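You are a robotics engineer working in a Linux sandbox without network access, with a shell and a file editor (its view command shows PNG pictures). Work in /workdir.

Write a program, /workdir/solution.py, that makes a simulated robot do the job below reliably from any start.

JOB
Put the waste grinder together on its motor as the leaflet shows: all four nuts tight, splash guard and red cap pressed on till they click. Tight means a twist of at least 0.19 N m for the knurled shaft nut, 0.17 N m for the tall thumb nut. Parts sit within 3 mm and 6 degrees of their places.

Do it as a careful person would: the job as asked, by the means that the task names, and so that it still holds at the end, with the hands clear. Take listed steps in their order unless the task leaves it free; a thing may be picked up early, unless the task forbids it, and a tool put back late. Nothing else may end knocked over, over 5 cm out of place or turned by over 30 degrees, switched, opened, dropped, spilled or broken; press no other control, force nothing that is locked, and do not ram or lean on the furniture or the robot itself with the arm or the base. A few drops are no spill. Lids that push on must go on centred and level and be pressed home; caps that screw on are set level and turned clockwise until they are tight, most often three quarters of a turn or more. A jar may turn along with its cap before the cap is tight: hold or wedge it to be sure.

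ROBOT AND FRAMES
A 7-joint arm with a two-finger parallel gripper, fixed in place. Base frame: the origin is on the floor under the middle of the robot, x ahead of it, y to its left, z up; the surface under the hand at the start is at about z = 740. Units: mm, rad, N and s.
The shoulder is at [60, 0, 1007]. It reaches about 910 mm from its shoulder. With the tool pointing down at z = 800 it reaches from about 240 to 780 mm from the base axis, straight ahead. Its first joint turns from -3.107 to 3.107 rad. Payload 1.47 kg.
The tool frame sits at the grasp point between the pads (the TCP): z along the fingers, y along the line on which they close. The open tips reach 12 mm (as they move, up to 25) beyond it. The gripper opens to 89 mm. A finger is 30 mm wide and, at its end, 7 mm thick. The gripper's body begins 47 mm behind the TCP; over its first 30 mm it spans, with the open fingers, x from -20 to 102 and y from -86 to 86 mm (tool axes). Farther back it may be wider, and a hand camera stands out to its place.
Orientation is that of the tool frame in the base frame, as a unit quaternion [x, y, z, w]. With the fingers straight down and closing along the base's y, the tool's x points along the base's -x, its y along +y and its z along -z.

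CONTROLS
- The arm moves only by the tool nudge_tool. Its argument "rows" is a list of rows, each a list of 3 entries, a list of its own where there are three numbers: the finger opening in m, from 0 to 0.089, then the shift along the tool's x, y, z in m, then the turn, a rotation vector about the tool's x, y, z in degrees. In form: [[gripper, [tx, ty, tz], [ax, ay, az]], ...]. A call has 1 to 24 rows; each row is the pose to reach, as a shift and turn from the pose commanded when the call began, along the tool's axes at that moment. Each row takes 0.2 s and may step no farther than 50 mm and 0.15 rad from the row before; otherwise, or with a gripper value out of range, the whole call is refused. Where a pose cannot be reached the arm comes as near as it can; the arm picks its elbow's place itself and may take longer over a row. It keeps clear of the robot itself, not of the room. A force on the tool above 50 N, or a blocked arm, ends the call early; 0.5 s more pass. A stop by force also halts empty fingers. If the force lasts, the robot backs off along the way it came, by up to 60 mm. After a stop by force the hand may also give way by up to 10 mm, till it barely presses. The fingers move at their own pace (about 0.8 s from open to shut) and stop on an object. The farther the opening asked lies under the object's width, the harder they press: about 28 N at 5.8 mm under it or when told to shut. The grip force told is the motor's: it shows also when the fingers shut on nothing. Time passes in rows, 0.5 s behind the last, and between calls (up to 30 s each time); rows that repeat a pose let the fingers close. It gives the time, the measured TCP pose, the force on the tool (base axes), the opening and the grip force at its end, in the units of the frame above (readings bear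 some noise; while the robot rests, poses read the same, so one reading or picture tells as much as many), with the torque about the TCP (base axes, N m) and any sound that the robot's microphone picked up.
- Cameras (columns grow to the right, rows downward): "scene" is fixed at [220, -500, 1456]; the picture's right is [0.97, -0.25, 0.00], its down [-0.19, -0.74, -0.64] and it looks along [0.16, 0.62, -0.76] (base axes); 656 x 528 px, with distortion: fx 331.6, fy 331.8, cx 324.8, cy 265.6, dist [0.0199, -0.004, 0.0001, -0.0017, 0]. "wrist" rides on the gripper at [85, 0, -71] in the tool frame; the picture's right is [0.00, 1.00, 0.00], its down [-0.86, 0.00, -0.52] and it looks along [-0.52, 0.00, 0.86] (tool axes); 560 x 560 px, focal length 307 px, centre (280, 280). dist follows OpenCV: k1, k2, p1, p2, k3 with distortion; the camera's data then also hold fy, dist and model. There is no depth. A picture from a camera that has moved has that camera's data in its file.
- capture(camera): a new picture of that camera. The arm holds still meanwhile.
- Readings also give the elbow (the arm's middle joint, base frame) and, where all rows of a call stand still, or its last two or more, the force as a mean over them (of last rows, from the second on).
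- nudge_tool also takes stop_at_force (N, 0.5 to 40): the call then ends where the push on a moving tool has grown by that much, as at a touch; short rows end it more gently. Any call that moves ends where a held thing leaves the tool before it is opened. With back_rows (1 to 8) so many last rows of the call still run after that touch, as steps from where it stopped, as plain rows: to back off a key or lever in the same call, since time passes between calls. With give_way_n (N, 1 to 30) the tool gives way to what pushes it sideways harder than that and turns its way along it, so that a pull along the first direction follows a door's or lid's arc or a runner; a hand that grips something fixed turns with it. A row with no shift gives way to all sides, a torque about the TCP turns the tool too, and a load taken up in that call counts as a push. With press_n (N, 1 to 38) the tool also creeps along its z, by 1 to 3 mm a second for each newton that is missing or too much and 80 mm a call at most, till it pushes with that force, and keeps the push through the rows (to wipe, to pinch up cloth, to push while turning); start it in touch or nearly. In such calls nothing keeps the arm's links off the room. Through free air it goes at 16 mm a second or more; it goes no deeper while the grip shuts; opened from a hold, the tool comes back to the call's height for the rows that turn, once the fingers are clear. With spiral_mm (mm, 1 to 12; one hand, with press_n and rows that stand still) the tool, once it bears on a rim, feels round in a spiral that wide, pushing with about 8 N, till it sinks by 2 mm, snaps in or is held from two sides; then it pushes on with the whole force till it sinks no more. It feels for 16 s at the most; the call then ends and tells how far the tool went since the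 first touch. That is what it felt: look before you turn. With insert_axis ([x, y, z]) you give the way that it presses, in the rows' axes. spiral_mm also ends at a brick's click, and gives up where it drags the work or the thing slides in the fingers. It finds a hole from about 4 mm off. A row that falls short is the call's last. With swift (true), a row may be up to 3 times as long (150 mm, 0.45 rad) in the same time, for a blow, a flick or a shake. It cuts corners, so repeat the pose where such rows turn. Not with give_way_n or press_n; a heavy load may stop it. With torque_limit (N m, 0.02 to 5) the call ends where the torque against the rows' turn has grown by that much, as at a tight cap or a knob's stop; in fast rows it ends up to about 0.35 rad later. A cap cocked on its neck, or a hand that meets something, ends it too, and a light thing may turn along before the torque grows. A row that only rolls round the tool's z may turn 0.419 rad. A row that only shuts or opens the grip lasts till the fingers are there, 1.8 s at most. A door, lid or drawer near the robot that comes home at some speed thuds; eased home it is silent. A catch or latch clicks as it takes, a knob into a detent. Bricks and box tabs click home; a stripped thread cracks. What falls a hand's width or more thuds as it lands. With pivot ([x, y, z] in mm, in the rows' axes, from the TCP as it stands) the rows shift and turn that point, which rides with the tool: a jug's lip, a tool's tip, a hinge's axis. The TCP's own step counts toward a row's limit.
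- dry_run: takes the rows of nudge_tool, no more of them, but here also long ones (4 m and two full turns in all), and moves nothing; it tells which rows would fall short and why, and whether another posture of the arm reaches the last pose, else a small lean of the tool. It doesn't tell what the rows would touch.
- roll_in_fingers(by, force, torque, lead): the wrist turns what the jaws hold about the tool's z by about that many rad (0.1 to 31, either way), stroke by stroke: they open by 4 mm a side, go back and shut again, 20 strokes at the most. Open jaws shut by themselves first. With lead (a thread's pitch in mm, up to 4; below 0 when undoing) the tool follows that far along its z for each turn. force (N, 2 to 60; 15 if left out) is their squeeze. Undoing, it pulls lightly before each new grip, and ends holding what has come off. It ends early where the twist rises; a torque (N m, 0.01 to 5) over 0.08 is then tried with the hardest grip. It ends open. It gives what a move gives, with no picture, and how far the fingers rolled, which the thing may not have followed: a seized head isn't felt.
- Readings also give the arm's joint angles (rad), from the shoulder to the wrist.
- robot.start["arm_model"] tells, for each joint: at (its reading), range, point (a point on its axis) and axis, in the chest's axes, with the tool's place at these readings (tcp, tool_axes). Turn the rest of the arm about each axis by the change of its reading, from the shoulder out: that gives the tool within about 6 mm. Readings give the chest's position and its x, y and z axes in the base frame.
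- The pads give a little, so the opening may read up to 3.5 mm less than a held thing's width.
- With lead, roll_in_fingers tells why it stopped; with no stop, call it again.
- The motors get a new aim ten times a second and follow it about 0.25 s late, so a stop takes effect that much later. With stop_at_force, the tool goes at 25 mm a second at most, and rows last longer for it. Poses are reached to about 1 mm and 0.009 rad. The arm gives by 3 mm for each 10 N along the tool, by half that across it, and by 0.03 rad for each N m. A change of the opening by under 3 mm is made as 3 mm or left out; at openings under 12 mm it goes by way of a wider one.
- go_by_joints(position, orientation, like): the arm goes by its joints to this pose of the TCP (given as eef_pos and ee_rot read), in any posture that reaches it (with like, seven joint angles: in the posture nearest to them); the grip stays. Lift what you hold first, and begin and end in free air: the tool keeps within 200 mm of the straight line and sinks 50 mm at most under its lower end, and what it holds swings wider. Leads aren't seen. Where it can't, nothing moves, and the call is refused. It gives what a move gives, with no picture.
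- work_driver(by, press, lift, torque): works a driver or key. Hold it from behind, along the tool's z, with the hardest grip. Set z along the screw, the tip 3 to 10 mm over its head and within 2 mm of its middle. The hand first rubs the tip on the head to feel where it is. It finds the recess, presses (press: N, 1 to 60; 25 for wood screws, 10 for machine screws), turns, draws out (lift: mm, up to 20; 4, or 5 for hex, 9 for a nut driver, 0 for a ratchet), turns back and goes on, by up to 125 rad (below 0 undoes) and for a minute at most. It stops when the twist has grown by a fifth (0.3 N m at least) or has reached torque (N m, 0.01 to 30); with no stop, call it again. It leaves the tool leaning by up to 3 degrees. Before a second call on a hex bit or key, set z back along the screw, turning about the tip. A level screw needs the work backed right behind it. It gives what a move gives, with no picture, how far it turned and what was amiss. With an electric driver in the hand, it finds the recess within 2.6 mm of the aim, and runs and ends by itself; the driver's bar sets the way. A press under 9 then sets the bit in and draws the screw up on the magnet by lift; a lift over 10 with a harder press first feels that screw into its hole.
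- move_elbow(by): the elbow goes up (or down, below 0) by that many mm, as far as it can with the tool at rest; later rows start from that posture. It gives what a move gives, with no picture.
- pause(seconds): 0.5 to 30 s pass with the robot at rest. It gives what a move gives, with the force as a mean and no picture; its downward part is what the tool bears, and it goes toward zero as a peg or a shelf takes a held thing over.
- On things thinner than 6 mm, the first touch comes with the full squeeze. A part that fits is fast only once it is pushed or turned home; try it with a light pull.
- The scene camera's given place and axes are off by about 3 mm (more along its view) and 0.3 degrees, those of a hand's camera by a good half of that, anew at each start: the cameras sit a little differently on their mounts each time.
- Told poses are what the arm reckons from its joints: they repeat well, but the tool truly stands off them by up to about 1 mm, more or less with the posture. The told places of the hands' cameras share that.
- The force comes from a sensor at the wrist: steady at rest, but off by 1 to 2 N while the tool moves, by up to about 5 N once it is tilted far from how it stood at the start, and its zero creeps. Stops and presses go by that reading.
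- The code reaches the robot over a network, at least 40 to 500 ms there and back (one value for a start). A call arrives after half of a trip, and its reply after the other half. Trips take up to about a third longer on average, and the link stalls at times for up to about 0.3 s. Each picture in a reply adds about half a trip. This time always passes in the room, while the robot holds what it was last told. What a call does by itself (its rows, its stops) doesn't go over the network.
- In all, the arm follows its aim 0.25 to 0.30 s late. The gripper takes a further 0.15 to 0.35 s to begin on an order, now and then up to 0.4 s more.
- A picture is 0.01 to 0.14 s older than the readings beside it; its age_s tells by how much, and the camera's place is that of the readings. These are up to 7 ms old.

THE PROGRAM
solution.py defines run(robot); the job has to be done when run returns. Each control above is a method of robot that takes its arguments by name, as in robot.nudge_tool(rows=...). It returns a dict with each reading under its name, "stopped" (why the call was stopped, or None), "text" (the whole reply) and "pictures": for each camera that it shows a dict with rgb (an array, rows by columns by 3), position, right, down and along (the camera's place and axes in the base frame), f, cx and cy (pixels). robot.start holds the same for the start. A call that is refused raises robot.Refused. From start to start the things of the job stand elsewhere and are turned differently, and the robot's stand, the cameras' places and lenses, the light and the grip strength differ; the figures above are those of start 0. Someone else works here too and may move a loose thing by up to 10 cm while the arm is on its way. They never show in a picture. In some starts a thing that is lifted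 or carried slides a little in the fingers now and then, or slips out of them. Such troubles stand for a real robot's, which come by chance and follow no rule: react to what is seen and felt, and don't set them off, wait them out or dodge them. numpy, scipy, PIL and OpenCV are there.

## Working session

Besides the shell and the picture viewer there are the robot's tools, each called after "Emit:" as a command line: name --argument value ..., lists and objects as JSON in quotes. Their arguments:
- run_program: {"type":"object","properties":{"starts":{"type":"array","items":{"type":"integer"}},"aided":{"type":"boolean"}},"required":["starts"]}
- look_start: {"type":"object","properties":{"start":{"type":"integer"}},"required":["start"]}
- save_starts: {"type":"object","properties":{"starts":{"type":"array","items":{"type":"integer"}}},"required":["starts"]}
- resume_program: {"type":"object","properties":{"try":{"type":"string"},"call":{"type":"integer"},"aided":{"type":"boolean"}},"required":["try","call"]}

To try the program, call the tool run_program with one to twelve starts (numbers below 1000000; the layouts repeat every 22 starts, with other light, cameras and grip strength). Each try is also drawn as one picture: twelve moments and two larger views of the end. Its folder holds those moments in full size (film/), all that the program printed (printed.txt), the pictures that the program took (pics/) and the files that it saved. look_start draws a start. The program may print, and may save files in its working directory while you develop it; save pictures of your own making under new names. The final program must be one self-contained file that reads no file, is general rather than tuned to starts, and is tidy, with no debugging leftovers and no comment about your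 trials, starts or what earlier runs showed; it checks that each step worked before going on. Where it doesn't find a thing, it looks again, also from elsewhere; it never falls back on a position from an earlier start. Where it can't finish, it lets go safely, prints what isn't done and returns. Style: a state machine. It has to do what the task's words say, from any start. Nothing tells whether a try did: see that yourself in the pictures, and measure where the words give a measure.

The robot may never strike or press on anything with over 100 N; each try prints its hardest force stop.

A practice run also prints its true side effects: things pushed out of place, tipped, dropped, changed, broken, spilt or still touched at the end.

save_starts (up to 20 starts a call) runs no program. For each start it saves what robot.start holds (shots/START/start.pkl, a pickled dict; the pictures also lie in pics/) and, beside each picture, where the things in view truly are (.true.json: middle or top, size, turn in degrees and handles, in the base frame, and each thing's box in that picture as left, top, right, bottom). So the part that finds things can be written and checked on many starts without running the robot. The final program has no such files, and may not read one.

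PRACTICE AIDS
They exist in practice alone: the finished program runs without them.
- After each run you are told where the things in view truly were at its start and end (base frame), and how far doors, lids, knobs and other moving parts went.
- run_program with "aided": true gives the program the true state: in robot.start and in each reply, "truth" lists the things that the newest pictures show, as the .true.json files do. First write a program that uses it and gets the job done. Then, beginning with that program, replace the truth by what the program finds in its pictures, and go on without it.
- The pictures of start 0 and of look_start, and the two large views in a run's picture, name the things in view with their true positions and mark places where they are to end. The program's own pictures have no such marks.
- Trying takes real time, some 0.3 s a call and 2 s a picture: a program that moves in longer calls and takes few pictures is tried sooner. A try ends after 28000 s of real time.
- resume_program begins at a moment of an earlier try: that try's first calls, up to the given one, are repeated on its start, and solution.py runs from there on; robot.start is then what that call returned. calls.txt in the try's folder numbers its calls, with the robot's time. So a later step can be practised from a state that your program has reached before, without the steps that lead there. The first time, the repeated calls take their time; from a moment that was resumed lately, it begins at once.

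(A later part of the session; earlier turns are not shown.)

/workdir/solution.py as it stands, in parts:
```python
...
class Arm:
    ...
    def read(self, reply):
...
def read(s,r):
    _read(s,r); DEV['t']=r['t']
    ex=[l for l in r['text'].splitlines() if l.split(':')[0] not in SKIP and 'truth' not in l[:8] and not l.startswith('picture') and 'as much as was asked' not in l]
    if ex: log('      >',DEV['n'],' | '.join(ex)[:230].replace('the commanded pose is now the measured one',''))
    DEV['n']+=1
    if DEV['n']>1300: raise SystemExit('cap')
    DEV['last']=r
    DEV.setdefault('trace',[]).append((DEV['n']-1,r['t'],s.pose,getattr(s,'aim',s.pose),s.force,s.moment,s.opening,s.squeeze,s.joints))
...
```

Emit:
run_program --starts '[0,2,5,7,11,20]' --aided true

```text
start 0: the program ran to its end; ended at 210 s after 94 calls; force stops 0; side effects: none; picture: runs/044_start0/film.png
truly, at the start (base frame, mm): shaft seal middle [294.0, 265.0, 744.0], turned -108.0 degrees; shaft spacer middle [276.0, -207.0, 745.0], turned -5.0 degrees; spinning plate middle [449.0, -269.0, 748.0], turned 83.0 degrees; swivel lug middle [370.0, 162.0, 746.0], turned 48.0 degrees; swivel lug middle [423.0, -143.0, 746.0], turned -17.0 degrees; grind ring middle [672.0, -250.0, 760.0], turned 107.0 degrees; grinder hopper middle [560.0, 254.0, 781.0], turned -87.0 degrees; knurled shaft nut middle [632.0, -73.0, 748.0], turned 90.0 degrees; tall thumb nut middle [276.0, 98.0, 750.0], turned -141.0 degrees; tall thumb nut middle [332.0, -300.0, 751.0], turned -174.0 degrees; tall thumb nut middle [363.0, 53.0, 751.0], turned 147.0 degrees; splash guard middle [395.0, 275.0, 748.0], turned 111.0 degrees; inlet cap middle [349.0, -70.0, 749.0], turned 41.0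 degrees; grinder motor middle [507.0, 50.0, 814.0], turned -90.0 degrees; nut holder middle [328.0, -175.0, 751.0], turned -90.0 degrees
truly, at the end (base frame, mm): shaft seal middle [294.0, 265.0, 744.0], turned -108.0 degrees; shaft spacer middle [276.0, -207.0, 745.0], turned -5.0 degrees; spinning plate middle [449.0, -269.0, 748.0], turned 83.0 degrees; swivel lug middle [370.0, 162.0, 746.0], turned 48.0 degrees; swivel lug middle [423.0, -143.0, 746.0], turned -17.0 degrees; grind ring middle [672.0, -250.0, 760.0], turned 107.0 degrees; grinder hopper middle [560.0, 254.0, 781.0], turned -87.0 degrees; knurled shaft nut middle [632.0, -73.0, 748.0], turned 90.0 degrees; tall thumb nut middle [588.0, -150.0, 767.0], turned 83.0 degrees; tall thumb nut middle [512.0, -149.0, 767.0], turned -113.0 degrees; tall thumb nut middle [543.0, -74.0, 767.0], turned 14.0 degrees; splash guard middle [395.0, 275.0, 748.0], turned 111.0 degrees; inlet cap middle [349.0, -70.0, 749.0], turned 41.0 degrees; grinder motor middle [507.0, 50.0, 814.0], turned -90.0 degrees; resin cartridge middle [573.0, -365.0, 795.0], turned -90.0 degrees; leaflet middle [776.0, 97.0, 873.0], turned -88.0 degrees
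The grinder is together.

start 2: the program ran to its end; ended at 289 s after 134 calls; force stops 0; side effects: none; picture: runs/044_start2/film.png
truly, at the start (base frame, mm): shaft seal middle [329.0, 266.0, 744.0], turned 47.0 degrees; shaft spacer middle [378.0, 236.0, 745.0], turned -125.0 degrees; spinning plate middle [581.0, 199.0, 748.0], turned 150.0 degrees; swivel lug middle [348.0, 202.0, 746.0], turned -77.0 degrees; swivel lug middle [411.0, 279.0, 746.0], turned 13.0 degrees; grind ring middle [709.0, 285.0, 760.0], turned -128.0 degrees; grinder hopper middle [306.0, 611.0, 781.0], turned 66.0 degrees; knurled shaft nut middle [585.0, 432.0, 748.0], turned -32.0 degrees; tall thumb nut middle [295.0, 352.0, 750.0], turned 171.0 degrees; tall thumb nut middle [529.0, 306.0, 750.0], turned 137.0 degrees; tall thumb nut middle [540.0, 69.0, 750.0], turned -136.0 degrees; splash guard middle [163.0, 462.0, 748.0], turned -77.0 degrees; inlet cap middle [246.0, 406.0, 749.0], turned 34.0 degrees; grinder motor middle [430.0, 430.0, 814.0], turned -45.0 degrees
truly, at the end (base frame, mm): shaft seal middle [329.0, 266.0, 744.0], turned 47.0 degrees; shaft spacer middle [378.0, 236.0, 745.0], turned -125.0 degrees; spinning plate middle [581.0, 199.0, 748.0], turned 150.0 degrees; swivel lug middle [348.0, 202.0, 746.0], turned -77.0 degrees; swivel lug middle [411.0, 279.0, 746.0], turned 13.0 degrees; grind ring middle [709.0, 285.0, 760.0], turned -128.0 degrees; grinder hopper middle [306.0, 611.0, 781.0], turned 66.0 degrees; knurled shaft nut middle [585.0, 432.0, 748.0], turned -32.0 degrees; tall thumb nut middle [501.0, 302.0, 767.0], turned 173.0 degrees; tall thumb nut middle [584.0, 322.0, 767.0], turned -38.0 degrees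; splash guard middle [163.0, 462.0, 748.0], turned -77.0 degrees; inlet cap middle [246.0, 406.0, 749.0], turned 34.0 degrees; grinder motor middle [430.0, 430.0, 814.0], turned -45.0 degrees; nut holder middle [462.0, 144.0, 751.0], turned -45.0 degrees; resin cartridge middle [769.0, 182.0, 795.0], turned -45.0 degrees; inlet elbow middle [690.0, 96.0, 755.0], turned -45.0 degrees
Trouble: stopped on the way: stopped in row 7: the held thing left the tool; the commanded pose is now the measured one
Trouble: stopped on the way: stopped in row 7: the held thing left the tool; the commanded pose is now the measured one
The grinder is together.

start 5: the program ran to its end; ended at 208 s after 104 calls; force stops 0; side effects: none; picture: runs/044_start5/film.png
truly, at the start (base frame, mm): shaft seal middle [445.0, 341.0, 744.0], turned -130.0 degrees; shaft spacer middle [265.0, 416.0, 745.0], turned -35.0 degrees; spinning plate middle [675.0, 315.0, 748.0], turned -32.0 degrees; swivel lug middle [629.0, 210.0, 746.0], turned 15.0 degrees; swivel lug middle [354.0, 420.0, 746.0], turned -108.0 degrees; grind ring middle [853.0, 337.0, 760.0], turned -50.0 degrees; grinder hopper middle [421.0, 646.0, 781.0], turned -41.0 degrees; knurled shaft nut middle [782.0, 234.0, 748.0], turned -100.0 degrees; tall thumb nut middle [423.0, 248.0, 750.0], turned -83.0 degrees; tall thumb nut middle [509.0, 297.0, 750.0], turned -122.0 degrees; tall thumb nut middle [624.0, 99.0, 750.0], turned 163.0 degrees; splash guard middle [292.0, 514.0, 748.0], turned 159.0 degrees; inlet cap middle [389.0, 450.0, 749.0], turned 141.0 degrees
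truly, at the end (base frame, mm): shaft seal middle [445.0, 341.0, 744.0], turned -130.0 degrees; spinning plate middle [675.0, 315.0, 748.0], turned -32.0 degrees; swivel lug middle [629.0, 210.0, 746.0], turned 15.0 degrees; grind ring middle [853.0, 337.0, 760.0], turned -50.0 degrees; grinder hopper middle [421.0, 646.0, 781.0], turned -41.0 degrees; knurled shaft nut middle [782.0, 234.0, 748.0], turned -100.0 degrees; tall thumb nut middle [701.0, 178.0, 767.0], turned 99.0 degrees; tall thumb nut middle [542.0, 316.0, 767.0], turned -79.0 degrees; tall thumb nut middle [723.0, 431.0, 767.0], turned -128.0 degrees; splash guard middle [292.0, 514.0, 748.0], turned 159.0 degrees; inlet cap middle [389.0, 450.0, 749.0], turned 141.0 degrees; grinder motor middle [536.0, 465.0, 814.0], turned -45.0 degrees; resin cartridge middle [875.0, 218.0, 795.0], turned -45.0 degrees; leaflet middle [713.0, 679.0, 873.0], turned -40.0 degrees; nut holder middle [568.0, 179.0, 751.0], turned -45.0 degrees; inlet elbow middle [796.0, 131.0, 755.0], turned -45.0 degrees
The grinder is together.

start 7: the program ran to its end; ended at 191 s after 96 calls; force stops 0; side effects: none; picture: runs/044_start7/film.png
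truly, at the start (base frame, mm): shaft seal middle [379.0, 483.0, 744.0], turned 13.0 degrees; shaft spacer middle [263.0, 548.0, 745.0], turned 106.0 degrees; spinning plate middle [474.0, 40.0, 748.0], turned -178.0 degrees; swivel lug middle [378.0, 72.0, 746.0], turned 66.0 degrees; swivel lug middle [505.0, 137.0, 746.0], turned -35.0 degrees; grind ring middle [611.0, 159.0, 760.0], turned 179.0 degrees; grinder hopper middle [552.0, 587.0, 781.0], turned -26.0 degrees; knurled shaft nut middle [325.0, 274.0, 748.0], turned 147.0 degrees; tall thumb nut middle [330.0, 22.0, 750.0], turned 114.0 degrees; tall thumb nut middle [357.0, 376.0, 750.0], turned -114.0 degrees; tall thumb nut middle [385.0, 135.0, 751.0], turned -153.0 degrees; splash guard middle [354.0, 592.0, 748.0], turned -179.0 degrees; inlet cap middle [616.0, 318.0, 749.0], turned 128.0 degrees; grinder motor middle [507.0, 350.0, 814.0], turned -90.0 degrees; nut holder middle [328.0, 125.0, 751.0], turned -90.0 degrees
truly, at the end (base frame, mm): shaft seal middle [379.0, 483.0, 744.0], turned 13.0 degrees; shaft spacer middle [263.0, 548.0, 745.0], turned 106.0 degrees; spinning plate middle [474.0, 40.0, 748.0], turned -178.0 degrees; swivel lug middle [378.0, 72.0, 746.0], turned 66.0 degrees; swivel lug middle [505.0, 137.0, 746.0], turned -35.0 degrees; grind ring middle [611.0, 159.0, 760.0], turned 179.0 degrees; grinder hopper middle [552.0, 587.0, 781.0], turned -26.0 degrees; knurled shaft nut middle [325.0, 274.0, 748.0], turned 147.0 degrees; tall thumb nut middle [603.0, 30.0, 767.0], turned 52.0 degrees; tall thumb nut middle [437.0, 226.0, 767.0], turned -130.0 degrees; tall thumb nut middle [423.0, 150.0, 767.0], turned -35.0 degrees; splash guard middle [354.0, 592.0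, 748.0], turned -179.0 degrees; inlet cap middle [616.0, 318.0, 749.0], turned 128.0 degrees; resin cartridge middle [573.0, -65.0, 795.0], turned -90.0 degrees; sediment cartridge middle [573.0, -139.0, 795.0], turned -90.0 degrees; inlet elbow middle [455.0, -70.0, 755.0], turned -90.0 degrees
The grinder is together.

start 11: the program ran to its end; ended at 218 s after 100 calls; force stops 0; side effects: none; picture: runs/044_start11/film.png
truly, at the start (base frame, mm): shaft seal middle [321.0, 437.0, 744.0], turned 25.0 degrees; shaft spacer middle [500.0, 460.0, 745.0], turned -158.0 degrees; spinning plate middle [537.0, 351.0, 748.0], turned 39.0 degrees; swivel lug middle [168.0, 492.0, 746.0], turned -10.0 degrees; swivel lug middle [545.0, 177.0, 746.0], turned -65.0 degrees; grind ring middle [655.0, 487.0, 760.0], turned -35.0 degrees; grinder hopper middle [321.0, 768.0, 781.0], turned -160.0 degrees; knurled shaft nut middle [281.0, 539.0, 748.0], turned 123.0 degrees; tall thumb nut middle [216.0, 540.0, 750.0], turned -52.0 degrees; tall thumb nut middle [586.0, 248.0, 750.0], turned 146.0 degrees; tall thumb nut middle [362.0, 337.0, 751.0], turned -73.0 degrees; splash guard middle [120.0, 627.0, 748.0], turned -43.0 degrees; inlet cap middle [229.0, 480.0, 749.0], turned 112.0 degrees; grinder motor middle [430.0, 571.0, 814.0], turned -45.0 degrees
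truly, at the end (base frame, mm): shaft seal middle [321.0, 437.0, 744.0], turned 25.0 degrees; shaft spacer middle [500.0, 460.0, 745.0], turned -158.0 degrees; spinning plate middle [537.0, 351.0, 748.0], turned 39.0 degrees; swivel lug middle [168.0, 492.0, 746.0], turned -10.0 degrees; swivel lug middle [545.0, 177.0, 746.0], turned -65.0 degrees; grind ring middle [655.0, 487.0, 760.0], turned -35.0 degrees; grinder hopper middle [321.0, 768.0, 781.0], turned -160.0 degrees; knurled shaft nut middle [281.0, 539.0, 748.0], turned 123.0 degrees; tall thumb nut middle [246.0, 635.0, 767.0], turned 172.0 degrees; tall thumb nut middle [660.0, 347.0, 767.0], turned -172.0 degrees; tall thumb nut middle [416.0, 423.0, 767.0], turned -70.0 degrees; splash guard middle [120.0, 627.0, 748.0], turned -43.0 degrees; inlet cap middle [229.0, 480.0, 749.0], turned 112.0 degrees; resin cartridge middle [769.0, 324.0, 795.0], turned -45.0 degrees; inlet elbow middle [690.0, 237.0, 755.0], turned -45.0 degrees; sediment cartridge middle [822.0, 272.0, 795.0], turned -45.0 degrees
The grinder is together.

start 20: the program ran to its end; ended at 270 s after 136 calls; force stops 0; side effects: none; picture: runs/044_start20/film.png
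truly, at the start (base frame, mm): shaft seal middle [197.0, 417.0, 744.0], turned -123.0 degrees; shaft spacer middle [336.0, 209.0, 745.0], turned 9.0 degrees; spinning plate middle [576.0, 160.0, 748.0], turned -48.0 degrees; swivel lug middle [307.0, 389.0, 746.0], turned 36.0 degrees; swivel lug middle [348.0, 340.0, 746.0], turned -46.0 degrees; grind ring middle [685.0, 299.0, 760.0], turned -35.0 degrees; grinder hopper middle [314.0, 611.0, 781.0], turned -45.0 degrees; knurled shaft nut middle [224.0, 486.0, 748.0], turned 10.0 degrees; tall thumb nut middle [278.0, 327.0, 751.0], turned 161.0 degrees; tall thumb nut middle [546.0, 293.0, 751.0], turned -52.0 degrees; tall thumb nut middle [473.0, 227.0, 751.0], turned 170.0 degrees; splash guard middle [122.0, 531.0, 748.0], turned 102.0 degrees; inlet cap middle [406.0, 280.0, 749.0], turned 96.0 degrees
truly, at the end (base frame, mm): shaft seal middle [197.0, 417.0, 744.0], turned -123.0 degrees; shaft spacer middle [336.0, 209.0, 745.0], turned 9.0 degrees; spinning plate middle [576.0, 160.0, 748.0], turned -48.0 degrees; swivel lug middle [307.0, 389.0, 746.0], turned 36.0 degrees; swivel lug middle [348.0, 340.0, 746.0], turned -46.0 degrees; grind ring middle [685.0, 299.0, 760.0], turned -35.0 degrees; grinder hopper middle [314.0, 611.0, 781.0], turned -45.0 degrees; knurled shaft nut middle [224.0, 486.0, 748.0], turned 10.0 degrees; tall thumb nut middle [278.0, 327.0, 751.0], turned 161.0 degrees; tall thumb nut middle [527.0, 289.0, 750.0], turned -68.0 degrees; tall thumb nut middle [421.0, 308.0, 750.0], turned -130.0 degrees; splash guard middle [122.0, 531.0, 748.0], turned 102.0 degrees; inlet cap middle [405.0, 280.0, 749.0], turned 96.0 degrees; grinder motor middle [430.0, 430.0, 814.0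], turned -45.0 degrees; nut holder middle [462.0, 144.0, 751.0], turned -45.0 degrees; inlet elbow middle [690.0, 96.0, 755.0], turned -45.0 degrees
Trouble: stopped on the way: stopped in row 7: the held thing left the tool; the commanded pose is now the measured one
Trouble: stopped on the way: stopped in row 8: the held thing left the tool; the commanded pose is now the measured one
Trouble: stopped on the way: stopped in row 1: the held thing left the tool; the commanded pose is now the measured one
The grinder is together.
```

```bash
cd /workdir; for d in runs/044_*; do echo $d; grep -v "survey\|motor\|BEGIN" $d/log.txt | cut -c1-130; done
```

```text
runs/044_start0
  34 plan     == thumb nut -> table cost 0.3 lean 29 j7 2.2   (7s)
  34 approach 0.68/217 off 1.9 ERR[-0.1 0.3 -0.4] tilt82 top   
  40 grip     open 24.7 sq 28.4  
      > elbow 48 [0.8  0.38] [0.77 0.15]
      > 48 out of reach, approached as far as the arm can: row 1
  50 align     
  51 seat     n1 over 1.2 dxy [ 0.9 -0.1] F [-0.1  0.   0.5]  
  54 check    0.66/105 [ 0.4 -0.5  0. ] ERR[0.5 -1.4 -0.2]  
  55 plan     == thumb nut -> table cost 2.1 lean 38 j7 -2.6   (4s)
  55 approach 0.69/176 off 10.8 ERR[0.2 -1.1 -0.5] tilt82 top   
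  61 grip     open 24.7 sq 28.1  
  70 align     
  71 seat     n1 over 1.4 dxy [0.4 0.2] F [ 0.1 -0.3  0.8]  
  74 check    0.60/105 [ 1.8 -0.9  0. ] ERR[-0.4 -1.4 -0.2]  
  75 plan     == thumb nut -> table cost 2.7 lean -22 j7 0.4   
  75 approach 0.56/189 off 1.7 ERR[-0.3 0.8 0.6] tilt82 top thu39 thu34 thu35  
  81 grip     open 24.7 sq 28.1  
  89 align     
  90 seat     n1 over -0.2 dxy [ 0.4 -0.2] F [ 0.3 -0.2  1.1]  
  93 check    0.66/65 [-0.6  0.6 -0. ] ERR[-0.8 -0.6 -0.2]  
  94 finish    
END 02:06:19 calls 95 t 209.8 cpu 61
runs/044_start11
  34 plan     == thumb nut -> table cost 1.1 lean -29 j7 -1.2   
  34 approach 0.60/187 off 2.1 ERR[-0.2 0.5 0.6] tilt82 top thu37 thu32  
  39 grip     open 24.9 sq 28.1  
      > elbow 45 [ 0.56 -0.28] [ 0.56 -0.28]
      > 45 out of reach, approached as far as the arm can: row 1
      > elbow 47 [ 0.65 -0.42] [ 0.62 -0.23]
      > 47 out of reach, approached as far as the arm can: row 1
      > elbow 49 [ 0.72 -0.35] [ 0.73 -0.35]
      > 49 out of reach, approached as far as the arm can: row 1
  52 align     
  53 seat     n1 over 1.3 dxy [-0.   0.3] F [0.6 1.6 0.3]  
  56 check    0.55/59 [ 0.6 -0.7 -0. ] ERR[0.7 -0.4 -0.2]  
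  57 plan     == thumb nut -> table cost 2.4 lean -29 j7 -1.0   
  57 approach 0.60/188 off 10.6 ERR[-0.0 0.1 -0.5] tilt82 top thu39 thu30 thu27  
  63 grip     open 24.9 sq 27.9  
      > elbow 71 [0.79 0.28] [0.79 0.28]
      > 71 out of reach, approached as far as the arm can: row 1
  73 align     
  74 seat     n1 over 1.2 dxy [ 0.  -0.3] F [-1.2 -0.4  1.2]  
  77 check    0.59/60 [ 0.1  0.3 -0. ] ERR[0.2 -0.5 -0.2]  
  78 plan     == thumb nut -> table cost 4.0 lean -23 j7 1.5   
  78 approach 0.54/193 off 2.0 ERR[1.0 -1.6 0.6] tilt82 top thu32  
  84 grip     open 24.9 sq 27.8  
      > elbow 91 [ 0.58 -0.34] [ 0.58 -0.34]
      > 91 out of reach, approached as far as the arm can: row 1
  95 align     
  96 seat     n1 over 1.8 dxy [0.7 0.4] F [0.8 1.5 0.1]  
  99 check    0.59/70 [-0.3 -0.7 -0. ] ERR[0.0 0.7 -0.2]  
 100 finish    
END 02:06:15 calls 101 t 217.8 cpu 50
runs/044_start2
  34 plan     == thumb nut -> table cost 0.5 lean -29 j7 1.3   (6s)
      > POSTURE 35 [0.48 0.03 0.   2.22 0.63 0.57 1.97] [ 0.79  0.03 -0.32  2.22  0.64  0.58  1.96]
  34 approach 0.61/184 off 1.1 ERR[-1.2 -0.4 0.6] tilt82 top thu29  
  39 grip     open 25.0 sq 28.0  
      > elbow 47 [0.88 0.26] [0.88 0.26]
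      > 47 out of reach, approached as far as the arm can: row 1
  49 align     
  50 seat     n1 over 1.8 dxy [-0.2  0.2] F [-0.6 -1.1  0. ]  
  53 check    0.58/59 [0.5 1.4 0. ] ERR[0.8 1.5 -0.2]  
  54 plan     == thumb nut -> table cost 2.1 lean -22 j7 1.2   (5s)
  54 approach 0.61/189 off 11.4 ERR[-0.2 -0.6 -0.2] tilt82 top thu37 thu39  
  60 grip     open 25.0 sq 27.8  
      > 64 stopped in row 7: the held thing left the tool; 
  63 carry    TROUBLE Trouble('stopped on the way: stopped in row 7: the held thing left the tool; the commanded pose is now the m
  65 recover   
  85 plan     == thumb nut -> table cost 2.5 lean 37 j7 2.4   
  85 approach 0.63/195 off 1.9 ERR[0.2 1.2 0.6] tilt82 top   
  90 grip     open 25.0 sq 27.9  
      > 94 stopped in row 7: the held thing left the tool; 
  93 carry    TROUBLE Trouble('stopped on the way: stopped in row 7: the held thing left the tool; the commanded pose is now the m
  95 recover   
 115 plan     == thumb nut -> table cost 10.4 lean 38 j7 2.5   
 115 approach 0.70/170 off 11.9 ERR[-0.5 1.0 0.2] tilt82 top   
 120 grip     open 25.0 sq 27.6  
 129 align     
 130 seat     n1 over 0.9 dxy [ 0.3 -1. ] F [-0.2 -1.3 -0.7]  
 133 check    0.56/105 [ 1.5 -0.8 -0. ] ERR[-1.0 0.5 -0.2]  
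 134 finish    
END 02:07:57 calls 135 t 288.8 cpu 86
runs/044_start20
  34 plan     == thumb nut -> table cost 0.4 lean 38 j7 -2.5   (4s)
  34 approach 0.54/195 off 4.4 ERR[0.8 -0.8 -0.4] tilt82 top thu39  
  40 grip     open 25.0 sq 28.0  
      > 45 stopped in row 7: the held thing left the tool; 
  43 carry    TROUBLE Trouble('stopped on the way: stopped in row 7: the held thing left the tool; the commanded pose is now the m
  46 recover   
  66 plan     == thumb nut -> table cost 2.4 lean -15 j7 2.5   
  66 approach 0.59/198 off 12.4 ERR[0.5 -0.1 -2.5] tilt82 top thu34 thu30  
  71 grip     open 25.0 sq 27.9  
      > elbow 77 [0.62 0.52] [0.6 0.4]
      > 77 out of reach, approached as far as the arm can: row 1
      > 80 stopped in row 8: the held thing left the tool; 
  74 carry    TROUBLE Trouble('stopped on the way: stopped in row 8: the held thing left the tool; the commanded pose is now the m
  81 recover   
 101 plan     == thumb nut -> table cost 0.7 lean -23 j7 -0.1   
 101 approach 0.52/188 off 3.7 ERR[0.4 0.3 0.6] tilt82 top thu38 thu36 thu32 thu38  
 106 grip     open 25.0 sq 27.4  
      > 110 stopped in row 1: the held thing left the tool; 
 109 carry    TROUBLE Trouble('stopped on the way: stopped in row 1: the held thing left the tool; the commanded pose is now the m
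 111 recover   
 131 plan     == thumb nut -> table cost 4.9 lean -28 j7 0.1   
 131 approach 0.55/188 off 5.1 ERR[1.0 0.2 0.6] tilt82 top thu38 thu30 thu29 thu29 REPLAN 
 136 finish    
END 02:07:21 calls 137 t 269.6 cpu 93
runs/044_start5
  34 plan     == thumb nut -> table cost 2.7 lean -16 j7 -1.3   (4s)
  34 approach 0.61/197 off 12.3 ERR[-0.3 -1.6 -1.4] tilt82 top thu36 thu24 lug38  
  39 grip     open 24.5 sq 27.8  
      > elbow 46 [0.87 0.24] [0.87 0.24]
      > 46 out of reach, approached as far as the arm can: row 1
      > elbow 48 [1.14 0.39] [1.14 0.38]
      > 48 out of reach, approached as far as the arm can: row 1
  51 align     
  52 seat     n1 over 1.7 dxy [ 0.6 -0.2] F [ 1.1 -0.3  0.4]  
  55 check    0.68/77 [-1.   0.4 -0. ] ERR[-0.4 -0.2 -0.2]  
  56 plan     == thumb nut -> table cost 2.9 lean -29 j7 -1.0   
  56 approach 0.60/186 off 11.8 ERR[-0.8 -1.1 -0.2] tilt82 top thu30 thu35 thu27  
  62 grip     open 24.8 sq 27.6  
      > elbow 71 [ 0.71 -0.34] [ 0.71 -0.34]
      > 71 out of reach, approached as far as the arm can: row 1
  74 align     
  75 seat     n1 over 2.1 dxy [0.5 1.5] F [ 0.  -0.2 -0.1]  
  78 check    0.80/59 [-0.9  0.2  0. ] ERR[-0.9 -0.8 -0.2]  
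  79 plan     == thumb nut -> table cost 7.1 lean -16 j7 -0.5   
  79 approach 0.60/200 off 9.2 ERR[-2.8 -2.9 -0.3] tilt82 top thu34 thu25  
  85 grip     open 24.8 sq 27.7  
      > elbow 90 [0.78 0.26] [0.78 0.26]
      > 90 out of reach, approached as far as the arm can: row 1
      > elbow 92 [0.87 0.47] [0.84 0.29]
      > 92 out of reach, approached as far as the arm can: row 1
      > elbow 94 [0.97 0.53] [0.93 0.35]
      > 94 out of reach, approached as far as the arm can: row 1
      > elbow 97 [1.   0.23] [1.   0.23]
      > 97 out of reach, approached as far as the arm can: row 1
  99 align     
 100 seat     n1 over -0.6 dxy [0.6 0.2] F [ 1.2 -0.3  0.6]  
 103 check    0.65/77 [-1.9  0.3 -0. ] ERR[-0.7 0.8 -0.2]  
 104 finish    
END 02:06:18 calls 105 t 207.6 cpu 52
runs/044_start7
  34 plan     == thumb nut -> table cost 1.6 lean 38 j7 2.4   (7s)
  34 approach 0.66/176 off 11.5 ERR[-1.0 1.0 1.2] tilt82 top   
  39 grip     open 24.8 sq 27.6  
  49 align     
  50 seat     n1 over 1.1 dxy [-0.1 -0.1] F [ 0.  -0.4  0.6]  
  53 check    0.63/105 [3.5 0.1 0. ] ERR[0.7 -0.7 -0.2]  
  54 plan     == thumb nut -> table cost 1.6 lean 29 j7 2.8   
  54 approach 0.75/198 off 1.9 ERR[0.3 0.2 -0.4] tilt82 top thu39  
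  60 grip     open 24.8 sq 27.5  
  69 align     
  70 seat     n1 over 0.6 dxy [-0.1 -0.1] F [-1.7 -0.2  0.2]  
  73 check    0.62/105 [ 1.9  0.1 -0. ] ERR[-0.3 0.3 -0.2]  
  74 plan     == thumb nut -> table cost 1.9 lean -29 j7 0.0   
  74 approach 0.54/195 off 6.9 ERR[-1.0 -0.5 1.6] tilt82 top thu36  
  80 grip     open 24.8 sq 28.0  
      > elbow 87 [ 0.69 -0.24] [ 0.69 -0.24]
      > 87 out of reach, approached as far as the arm can: row 1
      > elbow 89 [ 0.91 -0.38] [ 0.87 -0.14]
      > 89 out of reach, approached as far as the arm can: row 1
  91 align     
  92 seat     n1 over 0.0 dxy [ 0.  -0.5] F [-1.2  1.4 -0.7]  
  95 check    0.79/58 [-0.1  0.5 -0. ] ERR[-0.4 0.3 -0.2]  
  96 finish    
END 02:06:00 calls 97 t 191.1 cpu 58
```

```bash
cd /workdir && cat build.sh && ./build.sh dev/aid.py dev/log.py && wc solution.py && ls runs | tail -20
```

```text
#!/bin/sh
cd /workdir; cat src/*.py "$@" > solution.py
  2097  11771 101901 solution.py
041_start152
042_start152
043_start156
043_start157
043_start158
043_start160
043_start161
043_start162
043_start163
043_start164
043_start165
043_start167
043_start177
043_start181
044_start0
044_start11
044_start2
044_start20
044_start5
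044_start7
```

```bash
cd /workdir && cp -r src tmp/src_045 && python3 -c "import ast;ast.parse(open('solution.py').read())" && cat dev/aid.py | head -40
```

```text
NAMES={'grinder motor':'motor','shaft seal':'seal','shaft spacer':'spacer','spinning plate':'plate','swivel lug':'lug','knurled shaft nut':'shaft nut','grind ring':'ring','grinder hopper':'hopper','tall thumb nut':'thumb nut','splash guard':'guard','inlet cap':'cap','nut holder':'holder'}
def from_truth(t):
    k=NAMES.get(t['name'])
    if not k: return None
    yaw=math.radians(t['yaw']); P=shift(t['centre'][0],t['centre'][1],t['foot_top_z'][0] if k!='thumb nut' else t['centre'][2])
    if k=='motor': P=P@rz(yaw+TURN/4)@shift(-14.5)
    elif k=='hopper': P=P@rz(yaw+TURN/4)@shift(-7.5)
    elif k=='lug': P=P@rz(yaw)@shift(-4.5)
    elif k=='thumb nut': P=P@rz(yaw)@ry(math.radians(t['tilt']))@shift(0,0,-26.8)
    else: P=P@rz(yaw)
    return Thing(k,P)
def drawn(view,things,size=None,N=280,others=(),focus=None):
    uv=[view.project(apply(t.pose,view.edges_of(t,[o for o in others if o is not t])[0])) for t in things]
    allp=np.vstack(uv+[np.zeros((0,2))])
    if size=='all' or not len(allp): c=np.array([280,280]);h=280
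    else: c=(allp.max(0)+allp.min(0))/2; h=size or (allp.max(0)-allp.min(0)).max()/2+12
    s=N/2/h; A=np.array([[s,0,N/2-c[0]*s],[0,s,N/2-c[1]*s]])
    im=cv2.warpAffine(view.rgb[...,::-1].copy(),A,(N,N),flags=cv2.INTER_CUBIC); im=(255*(im/255.)**.7).astype(np.uint8)
    for k,U in enumerate(uv):
        for p in U: cv2.circle(im,tuple(map(int,(A@[*p,1])*16)),10,[(0,255,0),(255,0,255),(0,255,255),(255,255,0)][k%4],-1,cv2.LINE_AA,4)
    return im
def sheet(ims,out,cols=5):
    ims=list(ims)
    while len(ims)%cols: ims.append(ims[0]*0)
    cv2.imwrite(out,np.vstack([np.hstack(ims[i:i+cols]) for i in range(0,len(ims),cols)]))
def label(im,s):
    cv2.putText(im,s,(3,13),0,.42,(0,0,0),3); cv2.putText(im,s,(3,13),0,.42,(0,255,255),1); return im
```

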